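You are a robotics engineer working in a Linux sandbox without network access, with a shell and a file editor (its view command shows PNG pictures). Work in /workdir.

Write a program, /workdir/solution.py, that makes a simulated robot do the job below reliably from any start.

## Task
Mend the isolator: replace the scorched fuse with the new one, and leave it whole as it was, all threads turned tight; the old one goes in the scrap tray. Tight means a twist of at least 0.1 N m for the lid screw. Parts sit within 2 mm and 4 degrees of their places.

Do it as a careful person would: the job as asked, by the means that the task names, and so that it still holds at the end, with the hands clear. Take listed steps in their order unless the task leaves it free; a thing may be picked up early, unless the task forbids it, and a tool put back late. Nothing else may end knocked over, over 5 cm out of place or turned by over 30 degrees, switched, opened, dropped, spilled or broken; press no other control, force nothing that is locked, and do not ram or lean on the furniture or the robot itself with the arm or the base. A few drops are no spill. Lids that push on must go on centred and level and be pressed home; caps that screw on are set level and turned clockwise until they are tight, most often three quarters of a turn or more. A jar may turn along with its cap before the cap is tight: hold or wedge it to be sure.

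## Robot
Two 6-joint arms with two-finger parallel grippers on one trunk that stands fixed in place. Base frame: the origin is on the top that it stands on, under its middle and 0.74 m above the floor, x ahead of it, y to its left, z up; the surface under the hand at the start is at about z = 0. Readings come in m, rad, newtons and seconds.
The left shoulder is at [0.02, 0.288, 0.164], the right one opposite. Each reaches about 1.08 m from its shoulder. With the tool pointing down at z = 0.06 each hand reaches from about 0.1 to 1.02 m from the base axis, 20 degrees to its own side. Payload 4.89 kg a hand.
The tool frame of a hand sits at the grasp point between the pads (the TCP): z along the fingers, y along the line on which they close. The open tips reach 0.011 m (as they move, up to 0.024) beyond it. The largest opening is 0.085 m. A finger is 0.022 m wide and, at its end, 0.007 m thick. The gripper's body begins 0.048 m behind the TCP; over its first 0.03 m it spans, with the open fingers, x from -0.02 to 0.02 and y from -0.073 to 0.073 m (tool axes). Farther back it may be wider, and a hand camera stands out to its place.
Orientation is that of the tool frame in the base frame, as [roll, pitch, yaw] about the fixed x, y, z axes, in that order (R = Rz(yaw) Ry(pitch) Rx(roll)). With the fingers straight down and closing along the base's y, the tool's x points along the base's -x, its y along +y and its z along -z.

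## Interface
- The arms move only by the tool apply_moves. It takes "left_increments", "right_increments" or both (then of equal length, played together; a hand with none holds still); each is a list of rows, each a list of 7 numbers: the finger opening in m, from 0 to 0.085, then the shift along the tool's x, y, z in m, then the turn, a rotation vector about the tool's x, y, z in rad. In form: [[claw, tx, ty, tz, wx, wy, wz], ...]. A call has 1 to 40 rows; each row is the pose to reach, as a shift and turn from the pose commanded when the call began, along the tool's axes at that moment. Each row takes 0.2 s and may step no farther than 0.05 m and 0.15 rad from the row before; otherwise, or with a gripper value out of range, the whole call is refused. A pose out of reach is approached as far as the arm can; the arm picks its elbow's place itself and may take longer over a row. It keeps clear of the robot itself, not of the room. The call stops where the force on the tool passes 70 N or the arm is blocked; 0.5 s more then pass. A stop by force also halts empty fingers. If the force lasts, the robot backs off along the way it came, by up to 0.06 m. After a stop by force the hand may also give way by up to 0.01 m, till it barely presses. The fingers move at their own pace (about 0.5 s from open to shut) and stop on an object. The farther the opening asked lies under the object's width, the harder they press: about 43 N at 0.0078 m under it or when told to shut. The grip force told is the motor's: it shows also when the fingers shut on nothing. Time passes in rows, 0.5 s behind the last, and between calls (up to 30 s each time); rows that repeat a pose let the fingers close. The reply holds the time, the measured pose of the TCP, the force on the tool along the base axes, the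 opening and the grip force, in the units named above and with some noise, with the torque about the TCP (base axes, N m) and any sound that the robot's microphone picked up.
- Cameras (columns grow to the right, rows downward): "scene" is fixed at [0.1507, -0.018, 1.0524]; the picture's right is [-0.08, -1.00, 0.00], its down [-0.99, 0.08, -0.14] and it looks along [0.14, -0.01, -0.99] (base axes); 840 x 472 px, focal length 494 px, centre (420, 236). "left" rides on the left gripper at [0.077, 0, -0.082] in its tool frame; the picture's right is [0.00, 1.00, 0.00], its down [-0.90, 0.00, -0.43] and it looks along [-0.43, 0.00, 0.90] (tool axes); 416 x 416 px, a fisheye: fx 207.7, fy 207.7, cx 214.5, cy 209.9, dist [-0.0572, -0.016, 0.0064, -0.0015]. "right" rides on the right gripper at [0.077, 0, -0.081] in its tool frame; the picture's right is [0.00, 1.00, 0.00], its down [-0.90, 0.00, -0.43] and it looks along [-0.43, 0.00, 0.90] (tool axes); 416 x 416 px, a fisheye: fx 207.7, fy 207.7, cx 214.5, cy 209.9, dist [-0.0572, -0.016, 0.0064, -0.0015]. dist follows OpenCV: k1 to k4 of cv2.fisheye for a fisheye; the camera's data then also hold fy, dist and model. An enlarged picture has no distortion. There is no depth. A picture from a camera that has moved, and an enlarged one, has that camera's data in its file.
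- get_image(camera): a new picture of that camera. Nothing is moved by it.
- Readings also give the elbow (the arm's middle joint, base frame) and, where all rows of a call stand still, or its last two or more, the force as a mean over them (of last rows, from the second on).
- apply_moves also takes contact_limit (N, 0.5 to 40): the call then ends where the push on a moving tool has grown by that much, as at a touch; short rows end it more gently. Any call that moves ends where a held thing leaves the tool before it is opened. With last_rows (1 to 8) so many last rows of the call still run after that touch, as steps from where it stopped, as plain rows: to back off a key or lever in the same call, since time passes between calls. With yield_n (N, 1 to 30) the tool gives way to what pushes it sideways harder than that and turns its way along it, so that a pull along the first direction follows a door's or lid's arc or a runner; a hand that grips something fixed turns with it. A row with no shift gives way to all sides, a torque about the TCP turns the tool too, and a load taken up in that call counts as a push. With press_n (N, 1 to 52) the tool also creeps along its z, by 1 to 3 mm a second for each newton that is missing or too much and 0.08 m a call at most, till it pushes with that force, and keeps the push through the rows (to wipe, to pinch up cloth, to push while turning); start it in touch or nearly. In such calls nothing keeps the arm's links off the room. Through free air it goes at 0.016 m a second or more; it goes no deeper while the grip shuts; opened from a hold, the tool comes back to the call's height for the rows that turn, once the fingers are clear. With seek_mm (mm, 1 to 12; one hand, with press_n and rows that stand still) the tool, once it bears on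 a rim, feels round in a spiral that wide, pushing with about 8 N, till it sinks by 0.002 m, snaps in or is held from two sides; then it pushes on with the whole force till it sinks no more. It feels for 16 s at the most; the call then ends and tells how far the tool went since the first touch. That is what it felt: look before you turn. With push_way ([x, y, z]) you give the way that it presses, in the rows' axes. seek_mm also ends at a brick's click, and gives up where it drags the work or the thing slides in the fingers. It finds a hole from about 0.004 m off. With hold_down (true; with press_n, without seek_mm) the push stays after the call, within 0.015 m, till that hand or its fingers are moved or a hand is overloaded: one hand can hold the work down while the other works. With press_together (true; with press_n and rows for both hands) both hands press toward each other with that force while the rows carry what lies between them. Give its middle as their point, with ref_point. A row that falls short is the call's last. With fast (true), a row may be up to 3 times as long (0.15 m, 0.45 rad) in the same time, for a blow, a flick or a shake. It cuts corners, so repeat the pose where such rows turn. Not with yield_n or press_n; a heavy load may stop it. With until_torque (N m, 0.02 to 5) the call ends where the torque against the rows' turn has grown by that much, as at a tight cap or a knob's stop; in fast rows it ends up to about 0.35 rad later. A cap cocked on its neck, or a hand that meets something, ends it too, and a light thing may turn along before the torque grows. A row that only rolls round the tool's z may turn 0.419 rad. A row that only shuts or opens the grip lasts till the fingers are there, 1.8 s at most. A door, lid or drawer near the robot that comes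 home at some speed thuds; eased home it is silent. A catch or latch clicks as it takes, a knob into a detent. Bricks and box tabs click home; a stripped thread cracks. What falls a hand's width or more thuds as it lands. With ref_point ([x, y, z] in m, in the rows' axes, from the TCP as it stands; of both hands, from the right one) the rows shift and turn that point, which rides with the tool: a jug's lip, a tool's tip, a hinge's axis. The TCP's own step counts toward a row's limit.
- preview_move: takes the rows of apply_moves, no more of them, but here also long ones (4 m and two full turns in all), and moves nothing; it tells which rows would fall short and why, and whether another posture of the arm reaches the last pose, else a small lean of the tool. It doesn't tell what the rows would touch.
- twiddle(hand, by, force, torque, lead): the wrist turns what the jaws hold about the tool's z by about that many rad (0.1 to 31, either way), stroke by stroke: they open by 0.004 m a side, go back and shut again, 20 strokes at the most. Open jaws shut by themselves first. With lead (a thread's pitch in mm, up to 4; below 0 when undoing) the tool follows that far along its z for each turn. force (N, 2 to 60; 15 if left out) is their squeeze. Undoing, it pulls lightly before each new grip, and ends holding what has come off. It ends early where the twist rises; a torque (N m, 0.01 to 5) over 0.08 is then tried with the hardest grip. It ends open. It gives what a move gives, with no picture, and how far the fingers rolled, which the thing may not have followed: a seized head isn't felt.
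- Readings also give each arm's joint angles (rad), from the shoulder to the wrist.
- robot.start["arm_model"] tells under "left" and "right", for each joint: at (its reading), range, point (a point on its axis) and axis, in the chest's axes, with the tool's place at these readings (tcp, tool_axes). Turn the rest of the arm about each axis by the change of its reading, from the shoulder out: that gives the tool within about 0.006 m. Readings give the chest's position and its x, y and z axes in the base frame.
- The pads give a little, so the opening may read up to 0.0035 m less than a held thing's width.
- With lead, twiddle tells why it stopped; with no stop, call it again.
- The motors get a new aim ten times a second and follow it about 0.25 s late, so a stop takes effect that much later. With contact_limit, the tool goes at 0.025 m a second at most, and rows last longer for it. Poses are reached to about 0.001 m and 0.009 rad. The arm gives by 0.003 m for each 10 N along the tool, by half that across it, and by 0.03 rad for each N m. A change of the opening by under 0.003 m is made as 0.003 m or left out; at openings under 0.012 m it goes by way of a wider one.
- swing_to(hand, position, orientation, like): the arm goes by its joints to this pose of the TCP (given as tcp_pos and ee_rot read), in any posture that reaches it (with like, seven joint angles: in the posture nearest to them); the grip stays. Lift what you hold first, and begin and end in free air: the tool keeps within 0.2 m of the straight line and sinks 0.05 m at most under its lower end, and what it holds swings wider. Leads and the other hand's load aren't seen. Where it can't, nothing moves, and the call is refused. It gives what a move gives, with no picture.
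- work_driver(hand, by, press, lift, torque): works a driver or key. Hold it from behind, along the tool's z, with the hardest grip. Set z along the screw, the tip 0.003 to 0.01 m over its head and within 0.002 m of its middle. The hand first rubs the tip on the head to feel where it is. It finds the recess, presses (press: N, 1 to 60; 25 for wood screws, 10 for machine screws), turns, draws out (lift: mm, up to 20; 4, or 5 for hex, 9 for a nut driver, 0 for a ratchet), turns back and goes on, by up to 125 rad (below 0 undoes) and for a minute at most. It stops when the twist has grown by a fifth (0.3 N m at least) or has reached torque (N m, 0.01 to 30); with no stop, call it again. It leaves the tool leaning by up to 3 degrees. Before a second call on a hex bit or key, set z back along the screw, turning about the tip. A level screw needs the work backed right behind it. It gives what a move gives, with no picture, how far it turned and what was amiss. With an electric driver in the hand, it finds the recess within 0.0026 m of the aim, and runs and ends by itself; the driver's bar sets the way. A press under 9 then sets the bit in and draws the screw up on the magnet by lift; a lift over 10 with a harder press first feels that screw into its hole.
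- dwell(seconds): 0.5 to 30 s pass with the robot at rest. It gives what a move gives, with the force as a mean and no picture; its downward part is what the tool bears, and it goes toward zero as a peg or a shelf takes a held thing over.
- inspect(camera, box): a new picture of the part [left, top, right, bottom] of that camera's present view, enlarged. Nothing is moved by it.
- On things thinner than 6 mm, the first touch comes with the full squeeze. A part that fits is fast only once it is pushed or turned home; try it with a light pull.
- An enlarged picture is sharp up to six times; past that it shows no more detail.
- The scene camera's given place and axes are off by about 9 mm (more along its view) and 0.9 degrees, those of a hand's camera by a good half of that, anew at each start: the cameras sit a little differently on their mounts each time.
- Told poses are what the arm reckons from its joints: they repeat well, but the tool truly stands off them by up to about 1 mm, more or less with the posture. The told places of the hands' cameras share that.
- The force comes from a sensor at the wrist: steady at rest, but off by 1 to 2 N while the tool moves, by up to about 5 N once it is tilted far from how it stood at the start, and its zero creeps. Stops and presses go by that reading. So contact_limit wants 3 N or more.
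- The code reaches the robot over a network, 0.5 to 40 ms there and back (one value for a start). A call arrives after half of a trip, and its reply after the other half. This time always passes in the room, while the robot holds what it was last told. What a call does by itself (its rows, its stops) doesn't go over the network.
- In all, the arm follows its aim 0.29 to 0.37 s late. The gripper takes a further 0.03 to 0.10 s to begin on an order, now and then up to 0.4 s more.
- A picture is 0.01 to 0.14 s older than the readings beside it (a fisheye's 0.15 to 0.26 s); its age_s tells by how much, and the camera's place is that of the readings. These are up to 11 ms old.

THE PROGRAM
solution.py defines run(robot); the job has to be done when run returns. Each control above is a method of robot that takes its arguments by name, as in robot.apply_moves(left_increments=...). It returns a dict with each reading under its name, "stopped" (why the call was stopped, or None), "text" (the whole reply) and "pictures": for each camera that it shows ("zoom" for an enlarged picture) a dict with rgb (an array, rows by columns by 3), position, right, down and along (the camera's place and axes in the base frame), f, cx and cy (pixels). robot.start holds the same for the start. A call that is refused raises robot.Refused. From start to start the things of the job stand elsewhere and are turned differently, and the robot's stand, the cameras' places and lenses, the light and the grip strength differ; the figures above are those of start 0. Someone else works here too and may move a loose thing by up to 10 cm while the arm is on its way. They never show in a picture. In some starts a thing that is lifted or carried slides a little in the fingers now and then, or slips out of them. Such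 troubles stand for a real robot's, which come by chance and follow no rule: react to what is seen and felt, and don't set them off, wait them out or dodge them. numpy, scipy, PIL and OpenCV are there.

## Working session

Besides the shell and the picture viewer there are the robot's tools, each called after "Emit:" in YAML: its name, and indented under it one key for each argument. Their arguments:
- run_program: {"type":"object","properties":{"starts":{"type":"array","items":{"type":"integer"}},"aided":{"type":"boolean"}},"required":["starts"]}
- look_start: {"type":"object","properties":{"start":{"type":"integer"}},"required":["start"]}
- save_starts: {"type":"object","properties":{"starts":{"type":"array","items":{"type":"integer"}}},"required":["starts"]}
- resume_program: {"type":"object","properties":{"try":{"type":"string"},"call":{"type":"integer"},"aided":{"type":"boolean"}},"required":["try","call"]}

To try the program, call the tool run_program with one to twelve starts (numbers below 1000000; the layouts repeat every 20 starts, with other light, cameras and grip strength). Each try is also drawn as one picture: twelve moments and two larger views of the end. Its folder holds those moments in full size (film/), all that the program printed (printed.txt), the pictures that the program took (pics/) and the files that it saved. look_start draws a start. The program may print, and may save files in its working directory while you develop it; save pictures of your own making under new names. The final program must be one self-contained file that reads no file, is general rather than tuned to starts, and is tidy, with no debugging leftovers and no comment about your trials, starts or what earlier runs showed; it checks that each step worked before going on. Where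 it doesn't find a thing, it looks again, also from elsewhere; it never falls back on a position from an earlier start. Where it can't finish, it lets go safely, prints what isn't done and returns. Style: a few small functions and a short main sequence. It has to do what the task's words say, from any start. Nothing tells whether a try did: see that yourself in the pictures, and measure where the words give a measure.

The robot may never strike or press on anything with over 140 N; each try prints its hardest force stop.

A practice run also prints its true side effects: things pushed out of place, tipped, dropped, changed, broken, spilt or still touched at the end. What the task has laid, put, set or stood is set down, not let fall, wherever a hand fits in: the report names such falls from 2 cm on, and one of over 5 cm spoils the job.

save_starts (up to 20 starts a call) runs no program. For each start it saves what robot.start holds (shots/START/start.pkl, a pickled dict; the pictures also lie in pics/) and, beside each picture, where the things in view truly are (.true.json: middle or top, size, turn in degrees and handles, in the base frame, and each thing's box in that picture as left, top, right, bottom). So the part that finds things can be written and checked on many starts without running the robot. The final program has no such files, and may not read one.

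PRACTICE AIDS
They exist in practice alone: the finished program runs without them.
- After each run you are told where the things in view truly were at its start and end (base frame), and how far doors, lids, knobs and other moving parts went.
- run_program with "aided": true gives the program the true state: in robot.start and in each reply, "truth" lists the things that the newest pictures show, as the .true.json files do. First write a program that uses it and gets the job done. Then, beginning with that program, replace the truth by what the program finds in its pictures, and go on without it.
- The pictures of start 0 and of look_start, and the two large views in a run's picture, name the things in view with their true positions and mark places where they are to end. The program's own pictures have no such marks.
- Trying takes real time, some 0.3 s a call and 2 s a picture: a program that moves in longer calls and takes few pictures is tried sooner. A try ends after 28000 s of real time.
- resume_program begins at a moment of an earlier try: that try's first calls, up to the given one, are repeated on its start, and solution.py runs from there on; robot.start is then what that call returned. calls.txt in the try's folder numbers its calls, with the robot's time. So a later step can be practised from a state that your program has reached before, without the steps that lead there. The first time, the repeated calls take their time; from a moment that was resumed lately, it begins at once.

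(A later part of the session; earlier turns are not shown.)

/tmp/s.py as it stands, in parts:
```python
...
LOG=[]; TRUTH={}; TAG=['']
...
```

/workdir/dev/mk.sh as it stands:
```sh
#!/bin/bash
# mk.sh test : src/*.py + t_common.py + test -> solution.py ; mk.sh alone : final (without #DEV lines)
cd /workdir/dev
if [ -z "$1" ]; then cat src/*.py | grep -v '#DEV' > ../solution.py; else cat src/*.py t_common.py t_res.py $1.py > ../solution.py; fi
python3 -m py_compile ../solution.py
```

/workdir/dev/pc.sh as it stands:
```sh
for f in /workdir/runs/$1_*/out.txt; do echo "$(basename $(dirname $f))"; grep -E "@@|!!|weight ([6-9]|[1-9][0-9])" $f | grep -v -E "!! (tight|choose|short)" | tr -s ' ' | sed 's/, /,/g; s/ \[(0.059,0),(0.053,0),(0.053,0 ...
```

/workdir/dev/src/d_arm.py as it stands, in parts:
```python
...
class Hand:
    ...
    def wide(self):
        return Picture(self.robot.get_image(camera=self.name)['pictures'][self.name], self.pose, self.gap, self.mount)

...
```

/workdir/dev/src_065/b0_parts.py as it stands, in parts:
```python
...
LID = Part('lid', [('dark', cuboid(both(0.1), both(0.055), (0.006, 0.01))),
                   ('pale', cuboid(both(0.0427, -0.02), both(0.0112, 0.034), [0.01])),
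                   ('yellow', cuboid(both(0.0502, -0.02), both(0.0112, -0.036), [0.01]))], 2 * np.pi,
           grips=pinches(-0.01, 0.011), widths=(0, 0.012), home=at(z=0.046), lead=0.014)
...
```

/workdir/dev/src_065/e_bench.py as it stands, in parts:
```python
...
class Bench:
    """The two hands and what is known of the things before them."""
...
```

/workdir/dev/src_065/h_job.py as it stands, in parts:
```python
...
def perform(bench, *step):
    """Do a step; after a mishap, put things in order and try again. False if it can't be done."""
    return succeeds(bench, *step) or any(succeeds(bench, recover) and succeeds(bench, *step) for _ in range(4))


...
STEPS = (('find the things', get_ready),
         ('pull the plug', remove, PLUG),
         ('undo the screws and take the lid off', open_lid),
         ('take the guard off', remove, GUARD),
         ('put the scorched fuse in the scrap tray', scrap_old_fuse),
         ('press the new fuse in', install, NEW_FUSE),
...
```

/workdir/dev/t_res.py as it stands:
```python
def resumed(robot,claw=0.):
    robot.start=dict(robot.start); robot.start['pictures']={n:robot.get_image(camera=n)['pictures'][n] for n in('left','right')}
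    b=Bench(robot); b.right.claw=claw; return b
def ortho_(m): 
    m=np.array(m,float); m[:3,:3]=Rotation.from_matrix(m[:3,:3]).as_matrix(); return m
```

Emit:
run_program:
  starts: [6126,5050,411,515,3230,504]
  aided: true

```text
start 6126: the program ran to its end; ended at 1778 s after 1335 calls; force stops 0; side effects: none; picture: runs/067_start6126/film.png
truly, at the start (base frame, m): isolator middle [0.154, -0.144, 0.026], turned -102.0 degrees; isolator lid middle [0.16, -0.145, 0.059], turned -102.0 degrees; new fuse middle [0.385, -0.212, 0.011], turned -149.0 degrees; lid screw middle [0.179, -0.059, 0.049], turned -102.0 degrees; orange service plug middle [0.15, -0.192, 0.057], turned -102.0 degrees; scrap top [0.27, 0.085, 0.004], turned -88.0 degrees; electric cross screwdriver middle [0.31, -0.48, 0.159], turned -72.0 degrees; leaflet middle [0.594, -0.159, 0.133], turned -91.0 degrees; way bar (green end pushed in: it drives in; red: o middle [0.306, -0.481, 0.108], slid to 0.005 (shut -0.005, open 0.005); electric cross screwdriver shaft middle [0.311, -0.48, 0.055], turned to -0.0 degrees (shut 0.0, open 360.0); tool block middle [0.311, -0.48, 0.035], turned -72.0 degrees; scrap tray middle [0.27, 0.085, 0.011], turned -88.0 degrees; fuse rest middle [0.3, -0.355, 0.009], turned -87.0 degrees
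truly, at the end (base frame, m): isolator middle [0.152, -0.145, 0.026], turned -103.0 degrees; yellow fuse guard middle [0.165, -0.117, 0.037], turned -103.0 degrees; isolator lid middle [0.41, 0.03, 0.013], turned -103.0 degrees; new fuse middle [0.385, -0.212, 0.011], turned -149.0 degrees; lid screw middle [0.429, 0.116, 0.011], turned -121.0 degrees; lid screw middle [0.39, -0.056, 0.011], turned 96.0 degrees; orange service plug middle [0.289, -0.169, 0.027], turned -103.0 degrees; scrap top [0.27, 0.085, 0.004], turned -88.0 degrees; scrap tray middle [0.27, 0.085, 0.011], turned -88.0 degrees; leaflet middle [0.594, -0.159, 0.133], turned -91.0 degrees; return tags bin middle [0.645, 0.36, 0.04], turned -88.0 degrees; fuse rest middle [0.3, -0.355, 0.009], turned -87.0 degrees
truly, parts that move: way bar (green end pushed in: it drives in; red: o slides from -5 (shut) to 5 (open) mm: 5 at the start, -5 to 5 on the way, -5 at the end; electric cross screwdriver shaft turns from 0 (shut) to 360 (open) degrees: -0 at the start, -93.9 to 5851 on the way, 5851 at the end
['== end'] ['choose 0.01 [ 0.1623 -0.1358  0.145 ]', 'choose 0.01 [ 0.1613 -0.1368  0.145 ]', 'choose 0.01 [ 0.1604 -0.1368  0.145 ]', 'choose 0.01 [ 0.1609 -0.1369  0.145 ]', 'choose 0.01 [ 0.1619 -0.1368  0.145 ]'] == end

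start 5050: the program ran to its end; ended at 2060 s after 1439 calls; force stops 0; side effects: none; picture: runs/067_start5050/film.png
truly, at the start (base frame, m): isolator middle [0.231, -0.092, 0.026], turned -71.0 degrees; isolator lid middle [0.237, -0.09, 0.059], turned -71.0 degrees; new fuse middle [0.446, -0.255, 0.011], turned -97.0 degrees; lid screw middle [0.208, -0.007, 0.049], turned -71.0 degrees; lid screw middle [0.266, -0.173, 0.049], turned -71.0 degrees; orange service plug middle [0.253, -0.135, 0.057], turned -71.0 degrees; scrap top [0.32, 0.135, 0.004], turned -88.0 degrees; leaflet middle [0.652, -0.007, 0.133], turned -87.0 degrees; fuse rest middle [0.35, -0.305, 0.009], turned -87.0 degrees; electric cross screwdriver middle [0.238, -0.466, 0.159], turned -109.0 degrees; way bar (green end pushed in: it drives in; red: o middle [0.234, -0.464, 0.108], slid to 0.005 (shut -0.005, open 0.005); screw stand middle [0.265, -0.305, 0.009], turned -92.0 degrees; electric cross screwdriver shaft middle [0.239, -0.466, 0.055], turned to -0.0 degrees (shut 0.0, open 360.0); tool block middle [0.239, -0.466, 0.035], turned -109.0 degrees; scrap tray middle [0.32, 0.135, 0.011], turned -88.0 degrees; return tags bin middle [0.695, 0.41, 0.04], turned -88.0 degrees
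truly, at the end (base frame, m): isolator middle [0.23, -0.093, 0.026], turned -71.0 degrees; yellow fuse guard middle [0.227, -0.062, 0.037], turned -71.0 degrees; isolator lid middle [0.47, -0.47, 0.013], turned -71.0 degrees; new fuse middle [0.446, -0.255, 0.011], turned -97.0 degrees; lid screw middle [0.442, -0.387, 0.011], turned -1.0 degrees; lid screw middle [0.498, -0.552, 0.011], turned -66.0 degrees; orange service plug middle [0.37, -0.069, 0.027], turned -71.0 degrees; scrap top [0.32, 0.135, 0.004], turned -88.0 degrees; fuse rest middle [0.35, -0.305, 0.009], turned -87.0 degrees; way bar (green end pushed in: it drives in; red: o middle [0.245, -0.467, 0.108], slid to -0.005 (shut -0.005, open 0.005); electric cross screwdriver shaft middle [0.239, -0.465, 0.055], turned to 6222.7 degrees (shut 0.0, open 360.0); electric cross screwdriver middle [0.241, -0.465, 0.159], turned -109.0 degrees; tool block middle [0.239, -0.466, 0.035], turned -109.0 degrees; screw stand middle [0.265, -0.305, 0.009], turned -92.0 degrees
truly, parts that move: way bar (green end pushed in: it drives in; red: o slides from -5 (shut) to 5 (open) mm: 5 at the start, -5 to 5 on the way, -5 at the end; electric cross screwdriver shaft turns from 0 (shut) to 360 (open) degrees: -0 at the start, -0 to 6222.7 on the way, 6222.7 at the end
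['== end'] ['short [-1.4525 -2.0604  2.5024]', 'choose 0.01 [ 0.2336 -0.0806  0.145 ]', 'choose 0.01 [ 0.2347 -0.0805  0.145 ]', 'choose 0.01 [ 0.2336 -0.0799  0.145 ]', 'choose 0.01 [ 0.2335 -0.0804  0.145 ]'] == end

start 411: the program ran to its end; ended at 1956 s after 1374 calls; force stops 0; side effects: none; picture: runs/067_start411/film.png
truly, at the start (base frame, m): isolator middle [0.238, -0.105, 0.026], turned -59.0 degrees; isolator lid middle [0.244, -0.102, 0.059], turned -59.0 degrees; new fuse middle [0.448, -0.35, 0.011], turned 66.0 degrees; lid screw middle [0.199, -0.026, 0.049], turned -59.0 degrees; lid screw middle [0.288, -0.177, 0.049], turned -59.0 degrees; orange service plug middle [0.268, -0.143, 0.057], turned -59.0 degrees; scrap top [0.32, 0.135, 0.004], turned -88.0 degrees; leaflet middle [0.629, -0.151, 0.133], turned -99.0 degrees; electric cross screwdriver middle [0.27, -0.485, 0.159], turned -91.0 degrees; scrap tray middle [0.32, 0.135, 0.011], turned -88.0 degrees; way bar (green end pushed in: it drives in; red: o middle [0.266, -0.485, 0.108], slid to 0.005 (shut -0.005, open 0.005)
truly, at the end (base frame, m): isolator middle [0.237, -0.106, 0.026], turned -60.0 degrees; yellow fuse guard middle [0.227, -0.077, 0.037], turned -60.0 degrees; isolator lid middle [0.47, 0.111, 0.013], turned -93.0 degrees; new fuse middle [0.448, -0.35, 0.011], turned 66.0 degrees; lid screw middle [0.476, 0.198, 0.011], turned -91.0 degrees; lid screw middle [0.466, 0.021, 0.01], turned 16.0 degrees; orange service plug middle [0.37, -0.05, 0.027], turned -59.0 degrees; scrap top [0.32, 0.135, 0.004], turned -88.0 degrees; scrap tray middle [0.32, 0.135, 0.011], turned -88.0 degrees; leaflet middle [0.629, -0.151, 0.133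], turned -99.0 degrees; return tags bin middle [0.695, 0.41, 0.04], turned -88.0 degrees
truly, parts that move: way bar (green end pushed in: it drives in; red: o slides from -5 (shut) to 5 (open) mm: 5 at the start, -5 to 5 on the way, -5 at the end; electric cross screwdriver shaft turns from 0 (shut) to 360 (open) degrees: -0 at the start, -36.1 to 5216.1 on the way, 5216.1 at the end
['== end'] ['short [-2.2 -0.3  2.1]', 'choose 0.01 [ 0.239  -0.0932  0.145 ]', 'choose 0.01 [ 0.2391 -0.0935  0.145 ]', 'choose 0.01 [ 0.2385 -0.0939  0.145 ]', 'choose 0.01 [ 0.2379 -0.0945  0.145 ]'] == end

start 515: the program ran to its end; ended at 702 s after 484 calls; force stops 0; side effects: none; picture: runs/067_start515/film.png
truly, at the start (base frame, m): isolator middle [0.354, -0.095, 0.026], turned -108.0 degrees; isolator lid middle [0.36, -0.097, 0.059], turned -108.0 degrees; new fuse middle [0.422, -0.352, 0.011], turned -177.0 degrees; lid screw middle [0.387, -0.013, 0.049], turned -108.0 degrees; lid screw middle [0.333, -0.181, 0.049], turned -108.0 degrees; orange service plug middle [0.345, -0.143, 0.057], turned -108.0 degrees; scrap top [0.32, 0.135, 0.004], turned -88.0 degrees; electric cross screwdriver middle [0.421, -0.46, 0.159], turned -77.0 degrees; way bar (green end pushed in: it drives in; red: o middle [0.416, -0.461, 0.108], slid to 0.005 (shut -0.005, open 0.005); electric cross screwdriver shaft middle [0.422, -0.46, 0.055], turned to -0.0 degrees (shut 0.0, open 360.0); leaflet middle [0.598, -0.131, 0.133], turned -97.0 degrees; tool block middle [0.422, -0.46, 0.035], turned -77.0 degrees; fuse rest middle [0.35, -0.305, 0.009], turned -87.0 degrees; screw stand middle [0.265, -0.305, 0.009], turned -92.0 degrees; scrap tray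 middle [0.32, 0.135, 0.011], turned -88.0 degrees; return tags bin middle [0.695, 0.41, 0.04], turned -88.0 degrees
truly, at the end (base frame, m): isolator middle [0.352, -0.096, 0.026], turned -108.0 degrees; isolator lid middle [0.359, -0.098, 0.059], turned -108.0 degrees; new fuse middle [0.422, -0.352, 0.011], turned -177.0 degrees; lid screw middle [0.386, -0.014, 0.053], turned 94.0 degrees; lid screw middle [0.332, -0.182, 0.053], turned 27.0 degrees; orange service plug middle [0.23, -0.07, 0.027], turned -108.0 degrees; scrap top [0.32, 0.135, 0.004], turned -88.0 degrees; leaflet middle [0.598, -0.131, 0.133], turned -97.0 degrees; fuse rest middle [0.35, -0.305, 0.009], turned -87.0 degrees; scrap tray middle [0.32, 0.135, 0.011], turned -88.0 degrees; screw stand middle [0.265, -0.305, 0.009], turned -92.0 degrees; electric cross screwdriver middle [0.423, -0.46, 0.159], turned -77.0 degrees; electric cross screwdriver shaft middle [0.422, -0.46, 0.055], turned to 6212.3 degrees (shut 0.0, open 360.0); tool block middle [0.421, -0.46, 0.035], turned -77.0 degrees
truly, parts that move: way bar (green end pushed in: it drives in; red: o slides from -5 (shut) to 5 (open) mm: 5 at the start, -5 to 5 on the way, -5 at the end; electric cross screwdriver shaft turns from 0 (shut) to 360 (open) degrees: -0 at the start, -0 to 6212.3 on the way, 6212.3 at the end
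['== end'] ['choose 0.01 [ 0.3629 -0.0874  0.145 ]', 'choose 0.01 [ 0.364  -0.0869  0.145 ]', 'mishap 428 615 the lid does not come out', 'mishap 442 636 the lid does not come out', 'mishap 456 658 the lid does not come out'] == end

start 3230: the program ran to its end; ended at 2339 s after 1536 calls; force stops 0; side effects: none; picture: runs/067_start3230/film.png
truly, at the start (base frame, m): isolator middle [0.231, -0.092, 0.026], turned -71.0 degrees; isolator lid middle [0.237, -0.09, 0.059], turned -71.0 degrees; new fuse middle [0.446, -0.255, 0.011], turned -97.0 degrees; lid screw middle [0.208, -0.007, 0.049], turned -71.0 degrees; lid screw middle [0.266, -0.173, 0.049], turned -71.0 degrees; orange service plug middle [0.253, -0.135, 0.057], turned -71.0 degrees; scrap top [0.32, 0.135, 0.004], turned -88.0 degrees; leaflet middle [0.652, -0.007, 0.133], turned -87.0 degrees; fuse rest middle [0.35, -0.305, 0.009], turned -87.0 degrees; electric cross screwdriver middle [0.238, -0.466, 0.159], turned -109.0 degrees; way bar (green end pushed in: it drives in; red: o middle [0.234, -0.464, 0.108], slid to 0.005 (shut -0.005, open 0.005); screw stand middle [0.265, -0.305, 0.009], turned -92.0 degrees; electric cross screwdriver shaft middle [0.239, -0.466, 0.055], turned to -0.0 degrees (shut 0.0, open 360.0); tool block middle [0.239, -0.466, 0.035], turned -109.0 degrees; scrap tray middle [0.32, 0.135, 0.011], turned -88.0 degrees; return tags bin middle [0.695, 0.41, 0.04], turned -88.0 degrees
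truly, at the end (base frame, m): isolator middle [0.23, -0.093, 0.026], turned -71.0 degrees; yellow fuse guard middle [0.226, -0.063, 0.037], turned -71.0 degrees; isolator lid middle [0.51, -0.43, 0.013], turned -71.0 degrees; new fuse middle [0.442, -0.254, 0.011], turned -97.0 degrees; lid screw middle [0.482, -0.346, 0.011], turned -109.0 degrees; lid screw middle [0.54, -0.513, 0.011], turned -107.0 degrees; orange service plug middle [0.37, -0.07, 0.027], turned -71.0 degrees; scrap top [0.32, 0.135, 0.004], turned -88.0 degrees; fuse rest middle [0.35, -0.305, 0.009], turned -87.0 degrees; way bar (green end pushed in: it drives in; red: o middle [0.243, -0.469, 0.108], slid to -0.005 (shut -0.005, open 0.005); electric cross screwdriver shaft middle [0.238, -0.466, 0.055], turned to 6181.6 degrees (shut 0.0, open 360.0); electric cross screwdriver middle [0.238, -0.468, 0.159], turned -108.0 degrees; tool block middle [0.239, -0.465, 0.035], turned -109.0 degrees; screw stand middle [0.265, -0.305, 0.009], turned -92.0 degrees; leaflet middle [0.652, -0.007, 0.133], turned -87.0 degrees
truly, parts that move: way bar (green end pushed in: it drives in; red: o slides from -5 (shut) to 5 (open) mm: 5 at the start, -5 to 5 on the way, -5 at the end; electric cross screwdriver shaft turns from 0 (shut) to 360 (open) degrees: -0 at the start, -0 to 6181.6 on the way, 6181.6 at the end
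['== end'] ['choose 0.01 [ 0.2332 -0.0811  0.145 ]', 'short [2.0404 1.6061 2.    ]', 'mishap 371 598 something slipped out of the fingers', 'short [ 1.3517  0.679  -2.7991]', 'mishap 493 801 something slipped out of the fingers'] == end

start 504: the program ran to its end; ended at 2096 s after 1404 calls; force stops 0; side effects: none; picture: runs/067_start504/film.png
truly, at the start (base frame, m): isolator middle [0.17, -0.165, 0.026], turned -103.0 degrees; isolator lid middle [0.176, -0.167, 0.059], turned -103.0 degrees; new fuse middle [0.373, -0.278, 0.011], turned -36.0 degrees; lid screw middle [0.195, -0.081, 0.049], turned -103.0 degrees; lid screw middle [0.157, -0.252, 0.049], turned -103.0 degrees; orange service plug middle [0.166, -0.213, 0.057], turned -103.0 degrees; scrap top [0.32, 0.085, 0.004], turned -88.0 degrees; leaflet middle [0.615, -0.08, 0.133], turned -93.0 degrees; electric cross screwdriver middle [0.205, -0.509, 0.159], turned -89.0 degrees; scrap tray middle [0.32, 0.085, 0.011], turned -88.0 degrees; way bar (green end pushed in: it drives in; red: o middle [0.2, -0.509, 0.108], slid to 0.005 (shut -0.005, open 0.005); fuse rest middle [0.35, -0.355, 0.009], turned -87.0 degrees; electric cross screwdriver shaft middle [0.206, -0.509, 0.055], turned to -0.0 degrees (shut 0.0, open 360.0); tool block middle [0.206, -0.509, 0.035], turned -89.0 degrees; screw stand middle [0.265, -0.355, 0.009], turned -92.0 degrees
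truly, at the end (base frame, m): isolator middle [0.169, -0.166, 0.026], turned -103.0 degrees; yellow fuse guard middle [0.182, -0.138, 0.037], turned -103.0 degrees; isolator lid middle [0.491, -0.429, 0.013], turned -103.0 degrees; new fuse middle [0.373, -0.278, 0.011], turned -36.0 degrees; lid screw middle [0.511, -0.343, 0.011], turned -58.0 degrees; lid screw middle [0.47, -0.515, 0.011], turned -91.0 degrees; orange service plug middle [0.311, -0.189, 0.027], turned -103.0 degrees; scrap top [0.32, 0.085, 0.004], turned -88.0 degrees; fuse rest middle [0.35, -0.355, 0.009], turned -87.0 degrees; screw stand middle [0.265, -0.355, 0.009], turned -92.0 degrees; tool block middle [0.206, -0.509, 0.035], turned -89.0 degrees; leaflet middle [0.615, -0.08, 0.133], turned -93.0 degrees
truly, parts that move: way bar (green end pushed in: it drives in; red: o slides from -5 (shut) to 5 (open) mm: 5 at the start, -5 to 5 on the way, -5 at the end; electric cross screwdriver shaft turns from 0 (shut) to 360 (open) degrees: -0 at the start, -0 to 6482.5 on the way, 6482.5 at the end
['== end'] ['choose 0.01 [ 0.178  -0.1572  0.145 ]', 'choose 0.01 [ 0.1785 -0.1582  0.145 ]', 'choose 0.01 [ 0.1776 -0.1587  0.145 ]', 'choose 0.01 [ 0.1766 -0.1588  0.145 ]', 'choose 0.01 [ 0.1782 -0.1581  0.145 ]'] == end
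```

```bash
cd /workdir/dev; cp final_065.py ../solution.py; bash pc.sh 067; cat ../runs/067_*/out.txt | grep eased | awk '{print $2}' | sort -n | uniq -c | tr -s ' ' | tr '\n' ';'
```

```text
067_start3230
0:40;1:42;2:43;mishap 371 598 something slipped out of the fingers;3:102;mishap 493 801 something slipped out of the fingers;4:85;5:42;6:41;7:64;8:40;mishap 863 1348 something slipped out of the fingers;9:52;10:42;11:39;12:55;13:53;14:39;15:42;16:62;17:33;
067_start411
0:51;1:47;2:40;3:39;4:41;5:52;6:38;7:41;8:41;9:40;10:72;11:54;12:41;13:41;14:48;15:41;16:38;17:41;
067_start504
0:42;1:55;2:42;3:42;4:40;5:58;6:39;7:42;8:42;9:49;10:42;11:52;12:42;13:42;14:52;15:42;16:42;17:42;
067_start5050
0:42;1:42;2:39;3:55;4:38;5:48;6:42;7:51;8:41;9:42;10:49;11:46;12:50;13:42;14:55;15:41;16:65;17:55;
067_start515
0:52;1:36;2:61;3:37; weight 9.3;mishap 428 615 STUCK; weight 9.8;mishap 442 636 STUCK; weight 8.9;mishap 456 658 STUCK; weight 8.6;mishap 470 679 STUCK; weight 11.5;mishap 484 702 STUCK;
067_start6126
0:38;1:37;2:38;3:47;4:33;5:38;6:41;7:50;8:41;9:41;10:38;11:46;12:41;13:53;14:51;15:49;16:48;17:39;
 5 -0.4; 5 -0.3; 12 -0.2; 10 -0.1; 9 -0.0; 2 0.0; 11 0.1; 16 0.2; 14 0.3; 6 0.4; 2 0.5; 2 0.6;
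```

```bash
cd /workdir/dev; cmp ../solution.py final_065.py && echo "065 in place"; python3 - <<'E'
import glob,re,collections
c=collections.Counter()
for f in sorted(glob.glob('/workdir/runs/067_*/out.txt')):
    L=[l for l in open(f) if re.match(r'   (dip|eased|head|stand)',l)]
    for i,l in enumerate(L):
        if 'eased' in l:
            d=[x for x in L[:i] if 'dip' in x][-1]; c[int(d.split()[1])]+=1
print(sorted(c.items()))
import numpy as np
S=[np.hypot(*map(float,re.findall(r'-?\d+\.\d*',l)[:2])) for f in glob.glob('/workdir/runs/067_*/out.txt') for l in open(f) if l.startswith('   stand')]
print(np.percentile(S,[50,90,99,100]))
E
grep -n -B22 -A3 "@@ 3" ../runs/067_start515/out.txt | cut -c1-230 | tr -s ' '
```

```text
065 in place
[(0, 59), (1, 29), (2, 5), (3, 1)]
[0.68175131 1.4713939  2.36405909 2.9504237 ]
197- sight isolator [ 0.0406 -0.5008] [0.09 0.84 0.86]
198- sight lid [ 0.4038 -0.0157] [0.1 0.75 0.87]
199-grasp [388 t567] r p[0.4877 0.2397 0.0349] F[-0.2 -0.3 0.1] M[ 0.11 -0.02 0.06] gap 0.012
200- bias lid [-0.2424 -0.2056 0.3471] 0.85
201- gauge lid [0.83 0.87 0.85 0.85 0.82 0.62] [-0.2 0.2 -0. ]
202- settled [-0.2106 0.0858 18.042 ]
203- dip 0 [ 0.0621 -0.2321 10.1221]
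204- head 0.995 0.968
205- T [('isolator lid', [0.36, -0.098, 0.069], -108.0, 0, None), ('lid screw', [0.387, -0.013, 0.059], 58.0, 0, None), ('lid screw', [0.333, -0.18, 0.059], 90.0, 1, None)]
206- head 0.998 0.241
207- T [('isolator lid', [0.36, -0.098, 0.069], -108.0, 0, None), ('lid screw', [0.387, -0.013, 0.059], 58.0, 0, None), ('lid screw', [0.333, -0.18, 0.059], 90.0, 1, None)]
208- dip 0 [ 0.1045 -0.0458 6.9221]
209- head 0.997 0.974
210- T [('isolator lid', [0.36, -0.098, 0.066], -108.0, 0, None), ('lid screw', [0.387, -0.013, 0.055], 59.0, 0, None), ('lid screw', [0.333, -0.181, 0.056], 90.0, 0, None)]
211- head 0.998 0.251
212- T [('isolator lid', [0.36, -0.098, 0.066], -108.0, 0, None), ('lid screw', [0.387, -0.013, 0.055], 59.0, 0, None), ('lid screw', [0.333, -0.181, 0.056], 90.0, 0, None)]
213- [408 t589] stopped in row 6 (right hand): CONTACT
214- eased 0.3 [-0.8 -0.8 5.7]
215- stand [ 0.75 -0.15] 1.0
216- T [('isolator lid', [0.36, -0.097, 0.059], -108.0, 0, None), ('lid screw', [0.387, -0.013, 0.053], 93.0, 0, None), ('lid screw', [0.333, -0.181, 0.053], 92.0, 0, None)]
217- stand [-0.85 0.75] 0.98
218- T [('isolator lid', [0.36, -0.097, 0.059], -108.0, 0, None), ('lid screw', [0.387, -0.013, 0.053], 93.0, 0, None), ('lid screw', [0.333, -0.181, 0.053], 92.0, 0, None)]
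219:@@ 3 True 37 [(0.059, 0), (0.053, 0), (0.053, 0)]
220- sight lid [-0.1276 0.719 ] [-0.06 0.8 0.94]
221-grasp [423 t606] r p[ 0.3629 -0.0873 0.0806] F[-0.5 -0.3 0.3] M[-0.07 0.1 0.03] gap 0.012
222- bias lid [-0.0541 -0.075 0.038 ] 0.95
```

```bash
cd /workdir/dev; cat > t22.py <<'E'
RNG=[None]; FORCE=[False]
_hover=hover; _up=stayed_upright
def hover(b,place,lead):
    if b.right.load is LID and lead==LID.lead:
        g=RNG[0]; an,r=g.uniform(0,6.28),0.0013*np.sqrt(g.uniform(0.1,1)); place[:2,3]+=r*np.cos(an),r*np.sin(an)
    return _hover(b,place,lead)
def stayed_upright(*a):
    ok=_up(*a)
    if FORCE[0]: FORCE[0]=False; print('!! forced'); return False
    return ok
def main(robot):
    b=Bench(robot); h=b.right; RNG[0]=np.random.default_rng(int(abs(robot.start['right_tcp_pos'][0])*1e4))
    for name,*step in STEPS[:3]: perform(b,*step)
    for k in range(14):
        print('== cycle',k,SPY.n); n=SPY.n; LOG.clear(); FORCE[0]=k%4==0
        ok=perform(b,install,LID); h.wide()
        S=[(t['centre'][2],t['tilt']) for t in SPY.last if t['name'] in('lid screw','isolator lid')]
        print('@@',k,ok,SPY.n-n,S)
        if not ok or any(s[1]>50 for s in S): break
        if not perform(b,remove,LID): break
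    print('== end')
E
./mk.sh t22; cp -r src src_067
```

```text
(no output)
```

Emit:
run_program:
  starts: [6126,411,515,3230,504,3083]
  aided: true

```text
start 6126: the program ran to its end; ended at 1761 s after 1382 calls; force stops 0; side effects: none; picture: runs/068_start6126/film.png
truly, at the start (base frame, m): isolator middle [0.154, -0.144, 0.026], turned -102.0 degrees; isolator lid middle [0.16, -0.145, 0.059], turned -102.0 degrees; new fuse middle [0.385, -0.212, 0.011], turned -149.0 degrees; lid screw middle [0.179, -0.059, 0.049], turned -102.0 degrees; orange service plug middle [0.15, -0.192, 0.057], turned -102.0 degrees; scrap top [0.27, 0.085, 0.004], turned -88.0 degrees; electric cross screwdriver middle [0.31, -0.48, 0.159], turned -72.0 degrees; leaflet middle [0.594, -0.159, 0.133], turned -91.0 degrees; way bar (green end pushed in: it drives in; red: o middle [0.306, -0.481, 0.108], slid to 0.005 (shut -0.005, open 0.005); electric cross screwdriver shaft middle [0.311, -0.48, 0.055], turned to -0.0 degrees (shut 0.0, open 360.0); tool block middle [0.311, -0.48, 0.035], turned -72.0 degrees; scrap tray middle [0.27, 0.085, 0.011], turned -88.0 degrees; fuse rest middle [0.3, -0.355, 0.009], turned -87.0 degrees
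truly, at the end (base frame, m): isolator middle [0.153, -0.145, 0.026], turned -102.0 degrees; yellow fuse guard middle [0.165, -0.117, 0.037], turned -103.0 degrees; isolator lid middle [0.409, -0.01, 0.013], turned -103.0 degrees; new fuse middle [0.385, -0.212, 0.011], turned -149.0 degrees; lid screw middle [0.429, 0.077, 0.011], turned -121.0 degrees; lid screw middle [0.391, -0.095, 0.011], turned 11.0 degrees; orange service plug middle [0.291, -0.17, 0.027], turned -102.0 degrees; scrap top [0.27, 0.085, 0.004], turned -88.0 degrees; scrap tray middle [0.27, 0.085, 0.011], turned -88.0 degrees; leaflet middle [0.594, -0.159, 0.133], turned -91.0 degrees; fuse rest middle [0.3, -0.355, 0.009], turned -87.0 degrees; screw stand middle [0.215, -0.355, 0.009], turned -92.0 degrees; return tags bin middle [0.645, 0.36, 0.04], turned -88.0 degrees
truly, parts that move: way bar (green end pushed in: it drives in; red: o slides from -5 (shut) to 5 (open) mm: 5 at the start, -5 to 5 on the way, -5 at the end; electric cross screwdriver shaft turns from 0 (shut) to 360 (open) degrees: -0 at the start, -0 to 5845.8 on the way, 5845.8 at the end
['== end'] ['choose 0.01 [ 0.1624 -0.1355  0.145 ]', 'forced', 'astray', 'forced', 'astray'] == end

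start 411: the program ran to its end; ended at 1882 s after 1345 calls; force stops 0; side effects: none; picture: runs/068_start411/film.png
truly, at the start (base frame, m): isolator middle [0.238, -0.105, 0.026], turned -59.0 degrees; isolator lid middle [0.244, -0.102, 0.059], turned -59.0 degrees; new fuse middle [0.448, -0.35, 0.011], turned 66.0 degrees; lid screw middle [0.199, -0.026, 0.049], turned -59.0 degrees; lid screw middle [0.288, -0.177, 0.049], turned -59.0 degrees; orange service plug middle [0.268, -0.143, 0.057], turned -59.0 degrees; scrap top [0.32, 0.135, 0.004], turned -88.0 degrees; leaflet middle [0.629, -0.151, 0.133], turned -99.0 degrees; electric cross screwdriver middle [0.27, -0.485, 0.159], turned -91.0 degrees; scrap tray middle [0.32, 0.135, 0.011], turned -88.0 degrees; way bar (green end pushed in: it drives in; red: o middle [0.266, -0.485, 0.108], slid to 0.005 (shut -0.005, open 0.005)
truly, at the end (base frame, m): isolator middle [0.237, -0.105, 0.026], turned -59.0 degrees; yellow fuse guard middle [0.228, -0.076, 0.037], turned -59.0 degrees; isolator lid middle [0.49, 0.21, 0.013], turned -59.0 degrees; new fuse middle [0.448, -0.35, 0.011], turned 66.0 degrees; lid screw middle [0.446, 0.286, 0.011], turned -119.0 degrees; lid screw middle [0.536, 0.134, 0.011], turned 19.0 degrees; orange service plug middle [0.37, -0.05, 0.027], turned -59.0 degrees; scrap top [0.32, 0.135, 0.004], turned -88.0 degrees; scrap tray middle [0.32, 0.135, 0.011], turned -88.0 degrees; return tags bin middle [0.695, 0.41, 0.04], turned -88.0 degrees; leaflet middle [0.629, -0.151, 0.133], turned -99.0 degrees
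truly, parts that move: way bar (green end pushed in: it drives in; red: o slides from -5 (shut) to 5 (open) mm: 5 at the start, -5 to 5 on the way, -5 at the end; electric cross screwdriver shaft turns from 0 (shut) to 360 (open) degrees: -0 at the start, -0 to 6214.8 on the way, 6214.8 at the end
['== end'] ['forced', 'astray', 'forced', 'astray', 'astray'] == end

start 515: the program ran to its end; ended at 1717 s after 1267 calls; force stops 0; side effects: none; picture: runs/068_start515/film.png
truly, at the start (base frame, m): isolator middle [0.354, -0.095, 0.026], turned -108.0 degrees; isolator lid middle [0.36, -0.097, 0.059], turned -108.0 degrees; new fuse middle [0.422, -0.352, 0.011], turned -177.0 degrees; lid screw middle [0.387, -0.013, 0.049], turned -108.0 degrees; lid screw middle [0.333, -0.181, 0.049], turned -108.0 degrees; orange service plug middle [0.345, -0.143, 0.057], turned -108.0 degrees; scrap top [0.32, 0.135, 0.004], turned -88.0 degrees; electric cross screwdriver middle [0.421, -0.46, 0.159], turned -77.0 degrees; way bar (green end pushed in: it drives in; red: o middle [0.416, -0.461, 0.108], slid to 0.005 (shut -0.005, open 0.005); electric cross screwdriver shaft middle [0.422, -0.46, 0.055], turned to -0.0 degrees (shut 0.0, open 360.0); leaflet middle [0.598, -0.131, 0.133], turned -97.0 degrees; tool block middle [0.422, -0.46, 0.035], turned -77.0 degrees; fuse rest middle [0.35, -0.305, 0.009], turned -87.0 degrees; screw stand middle [0.265, -0.305, 0.009], turned -92.0 degrees; scrap tray middle [0.32, 0.135, 0.011], turned -88.0 degrees; return tags bin middle [0.695, 0.41, 0.04], turned -88.0 degrees
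truly, at the end (base frame, m): isolator middle [0.353, -0.096, 0.026], turned -108.0 degrees; yellow fuse guard middle [0.369, -0.069, 0.037], turned -108.0 degrees; isolator lid middle [0.47, 0.23, 0.013], turned -73.0 degrees; new fuse middle [0.422, -0.352, 0.011], turned -177.0 degrees; lid screw middle [0.446, 0.314, 0.011], turned -27.0 degrees; lid screw middle [0.496, 0.145, 0.011], turned -31.0 degrees; orange service plug middle [0.231, -0.07, 0.027], turned -108.0 degrees; scrap top [0.32, 0.135, 0.004], turned -88.0 degrees; scrap tray middle [0.32, 0.135, 0.011], turned -88.0 degrees; return tags bin middle [0.695, 0.41, 0.04], turned -88.0 degrees; leaflet middle [0.598, -0.131, 0.133], turned -97.0 degrees
truly, parts that move: way bar (green end pushed in: it drives in; red: o slides from -5 (shut) to 5 (open) mm: 5 at the start, -5 to 5 on the way, -5 at the end; electric cross screwdriver shaft turns from 0 (shut) to 360 (open) degrees: -0 at the start, -0 to 6365.3 on the way, 6365.3 at the end
['== end'] ['choose 0.01 [ 0.3632 -0.0871  0.145 ]', 'forced', 'astray', 'mishap 253 376 something slipped out of the fingers', 'choose 0.01 [ 0.3636 -0.0875  0.145 ]'] == end

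start 3230: the program ran to its end; ended at 2096 s after 1470 calls; force stops 0; side effects: none; picture: runs/068_start3230/film.png
truly, at the start (base frame, m): isolator middle [0.231, -0.092, 0.026], turned -71.0 degrees; isolator lid middle [0.237, -0.09, 0.059], turned -71.0 degrees; new fuse middle [0.446, -0.255, 0.011], turned -97.0 degrees; lid screw middle [0.208, -0.007, 0.049], turned -71.0 degrees; lid screw middle [0.266, -0.173, 0.049], turned -71.0 degrees; orange service plug middle [0.253, -0.135, 0.057], turned -71.0 degrees; scrap top [0.32, 0.135, 0.004], turned -88.0 degrees; leaflet middle [0.652, -0.007, 0.133], turned -87.0 degrees; fuse rest middle [0.35, -0.305, 0.009], turned -87.0 degrees; electric cross screwdriver middle [0.238, -0.466, 0.159], turned -109.0 degrees; way bar (green end pushed in: it drives in; red: o middle [0.234, -0.464, 0.108], slid to 0.005 (shut -0.005, open 0.005); screw stand middle [0.265, -0.305, 0.009], turned -92.0 degrees; electric cross screwdriver shaft middle [0.239, -0.466, 0.055], turned to -0.0 degrees (shut 0.0, open 360.0); tool block middle [0.239, -0.466, 0.035], turned -109.0 degrees; scrap tray middle [0.32, 0.135, 0.011], turned -88.0 degrees; return tags bin middle [0.695, 0.41, 0.04], turned -88.0 degrees
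truly, at the end (base frame, m): isolator middle [0.23, -0.093, 0.026], turned -71.0 degrees; yellow fuse guard middle [0.226, -0.063, 0.037], turned -71.0 degrees; isolator lid middle [0.51, -0.43, 0.013], turned -71.0 degrees; new fuse middle [0.446, -0.255, 0.011], turned -97.0 degrees; lid screw middle [0.482, -0.347, 0.011], turned 127.0 degrees; lid screw middle [0.538, -0.514, 0.011], turned 147.0 degrees; orange service plug middle [0.371, -0.07, 0.027], turned -71.0 degrees; scrap top [0.32, 0.135, 0.004], turned -88.0 degrees; fuse rest middle [0.35, -0.305, 0.009], turned -87.0 degrees; way bar (green end pushed in: it drives in; red: o middle [0.243, -0.465, 0.109], slid to -0.005 (shut -0.005, open 0.005); electric cross screwdriver shaft middle [0.238, -0.465, 0.055], turned to 6268.3 degrees (shut 0.0, open 360.0); electric cross screwdriver middle [0.238, -0.462, 0.159], turned -109.0 degrees; tool block middle [0.239, -0.466, 0.035], turned -109.0 degrees; screw stand middle [0.265, -0.305, 0.009], turned -92.0 degrees; leaflet middle [0.652, -0.007, 0.133], turned -87.0 degrees
truly, parts that move: way bar (green end pushed in: it drives in; red: o slides from -5 (shut) to 5 (open) mm: 5 at the start, -5 to 5 on the way, -5 at the end; electric cross screwdriver shaft turns from 0 (shut) to 360 (open) degrees: -0 at the start, -0 to 6268.3 on the way, 6268.3 at the end
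['== end'] ['short [ 2.8 -1.3  0.7]', 'forced', 'astray', 'astray', 'choose 0.01 [ 0.2329 -0.0799  0.145 ]'] == end

start 504: the program ran to its end; ended at 2027 s after 1400 calls; force stops 0; side effects: none; picture: runs/068_start504/film.png
truly, at the start (base frame, m): isolator middle [0.17, -0.165, 0.026], turned -103.0 degrees; isolator lid middle [0.176, -0.167, 0.059], turned -103.0 degrees; new fuse middle [0.373, -0.278, 0.011], turned -36.0 degrees; lid screw middle [0.195, -0.081, 0.049], turned -103.0 degrees; lid screw middle [0.157, -0.252, 0.049], turned -103.0 degrees; orange service plug middle [0.166, -0.213, 0.057], turned -103.0 degrees; scrap top [0.32, 0.085, 0.004], turned -88.0 degrees; leaflet middle [0.615, -0.08, 0.133], turned -93.0 degrees; electric cross screwdriver middle [0.205, -0.509, 0.159], turned -89.0 degrees; scrap tray middle [0.32, 0.085, 0.011], turned -88.0 degrees; way bar (green end pushed in: it drives in; red: o middle [0.2, -0.509, 0.108], slid to 0.005 (shut -0.005, open 0.005); fuse rest middle [0.35, -0.355, 0.009], turned -87.0 degrees; electric cross screwdriver shaft middle [0.206, -0.509, 0.055], turned to -0.0 degrees (shut 0.0, open 360.0); tool block middle [0.206, -0.509, 0.035], turned -89.0 degrees; screw stand middle [0.265, -0.355, 0.009], turned -92.0 degrees
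truly, at the end (base frame, m): isolator middle [0.168, -0.166, 0.026], turned -103.0 degrees; yellow fuse guard middle [0.181, -0.138, 0.037], turned -103.0 degrees; isolator lid middle [0.491, -0.449, 0.013], turned -103.0 degrees; new fuse middle [0.373, -0.278, 0.011], turned -36.0 degrees; lid screw middle [0.511, -0.364, 0.011], turned 23.0 degrees; lid screw middle [0.47, -0.535, 0.011], turned 50.0 degrees; orange service plug middle [0.31, -0.189, 0.027], turned -103.0 degrees; scrap top [0.32, 0.085, 0.004], turned -88.0 degrees; fuse rest middle [0.35, -0.355, 0.009], turned -87.0 degrees; screw stand middle [0.265, -0.355, 0.009], turned -92.0 degrees; tool block middle [0.205, -0.509, 0.035], turned -89.0 degrees; leaflet middle [0.615, -0.08, 0.133], turned -93.0 degrees
truly, parts that move: way bar (green end pushed in: it drives in; red: o slides from -5 (shut) to 5 (open) mm: 5 at the start, -5 to 5 on the way, -5 at the end; electric cross screwdriver shaft turns from 0 (shut) to 360 (open) degrees: -0 at the start, -108.9 to 6753.3 on the way, 6753.3 at the end
['== end'] ['choose 0.01 [ 0.1781 -0.1574  0.145 ]', 'forced', 'astray', 'astray', 'choose 0.01 [ 0.1781 -0.1577  0.145 ]'] == end

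start 3083: the program ran to its end; ended at 1811 s after 1386 calls; force stops 0; side effects: none; picture: runs/068_start3083/film.png
truly, at the start (base frame, m): isolator middle [0.307, -0.067, 0.026], turned -79.0 degrees; isolator lid middle [0.314, -0.066, 0.059], turned -79.0 degrees; new fuse middle [0.447, -0.357, 0.011], turned 90.0 degrees; lid screw middle [0.33, -0.152, 0.049], turned -79.0 degrees; orange service plug middle [0.323, -0.113, 0.057], turned -79.0 degrees; scrap top [0.37, 0.185, 0.004], turned -88.0 degrees; return tags bin middle [0.745, 0.46, 0.04], turned -88.0 degrees; leaflet middle [0.663, 0.014, 0.133], turned -93.0 degrees; fuse rest middle [0.4, -0.255, 0.009], turned -87.0 degrees; scrap tray middle [0.37, 0.185, 0.011], turned -88.0 degrees; electric cross screwdriver middle [0.29, -0.429, 0.159], turned -119.0 degrees; way bar (green end pushed in: it drives in; red: o middle [0.286, -0.427, 0.108], slid to 0.005 (shut -0.005, open 0.005); screw stand middle [0.315, -0.255, 0.009], turned -92.0 degrees
truly, at the end (base frame, m): isolator middle [0.306, -0.068, 0.026], turned -80.0 degrees; yellow fuse guard middle [0.307, -0.037, 0.037], turned -80.0 degrees; isolator lid middle [0.15, -0.15, 0.013], turned -80.0 degrees; new fuse middle [0.447, -0.357, 0.011], turned 90.0 degrees; lid screw middle [0.133, -0.063, 0.011], turned -144.0 degrees; lid screw middle [0.165, -0.236, 0.011], turned 113.0 degrees; orange service plug middle [0.45, -0.07, 0.027], turned -80.0 degrees; scrap top [0.37, 0.185, 0.004], turned -88.0 degrees; screw stand middle [0.315, -0.255, 0.009], turned -92.0 degrees; fuse rest middle [0.4, -0.255, 0.009], turned -87.0 degrees; electric cross screwdriver middle [0.294, -0.429, 0.159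], turned -119.0 degrees; tool block middle [0.291, -0.429, 0.035], turned -119.0 degrees; scrap tray middle [0.37, 0.185, 0.011], turned -88.0 degrees
truly, parts that move: way bar (green end pushed in: it drives in; red: o slides from -5 (shut) to 5 (open) mm: 5 at the start, -5 to 5 on the way, -5 at the end; electric cross screwdriver shaft turns from 0 (shut) to 360 (open) degrees: -0 at the start, -0 to 6406.4 on the way, 6406.4 at the end
['== end'] ['choose 0.01 [ 0.312  -0.0562  0.145 ]', 'forced', 'astray', 'astray', 'choose 0.01 [ 0.3123 -0.0567  0.145 ]'] == end
```

```bash
cd /workdir/dev; cp final_065.py ../solution.py; bash pc.sh 068; cat ../runs/068_*/out.txt | grep eased | awk '{print $2}' | sort -n | uniq -c | tr -s ' ' | tr '\n' ';'
```

```text
068_start3083
forced;astray;astray;0:137;1:50;2:47;3:49;forced;astray;astray;4:150;5:39;6:38;7:51;forced;astray;8:78;9:41;10:51;11:50;forced;astray;12:70;13:51;
068_start3230
forced;astray;astray;0:140;1:50;2:65;3:48;forced;astray;4:82;5:42;6:52;7:52;forced;astray;8:75;9:50;10:64;11:52;forced;astray;astray;12:166;13:42;
068_start411
forced;astray;0:73;1:51;2:41;3:47;forced;astray;astray;4:127;5:41;6:48;7:51;forced;astray;8:109;9:45;10:35;11:41;forced;astray;astray;12:117;13:42;
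068_start504
forced;astray;astray;0:142;1:63;2:84;3:48;forced;astray;4:71;5:38;6:42;7:40;forced;astray;8:68;mishap 999 1438 something slipped out of the fingers;9:84;10:46;11:46;forced;astray;12:71;13:42;
068_start515
forced;astray;0:74;mishap 253 376 something slipped out of the fingers;1:35;2:45;3:39;forced;astray;4:81;5:41;6:51;7:37;forced;astray;8:81;9:47;10:51;11:41;forced;astray;12:85;13:51;
068_start6126
forced;astray;0:84;1:39;2:61;3:46;forced;astray;astray;4:148;5:41;6:40;astray;7:104;forced;astray;8:91;9:39;10:38;11:51;forced;astray;12:84;13:41;
 1 -0.5; 3 -0.4; 7 -0.3; 11 -0.2; 13 -0.1; 26 -0.0; 11 0.0; 22 0.1; 15 0.2; 4 0.3; 2 0.4; 1 3.0; 1 3.7;
```

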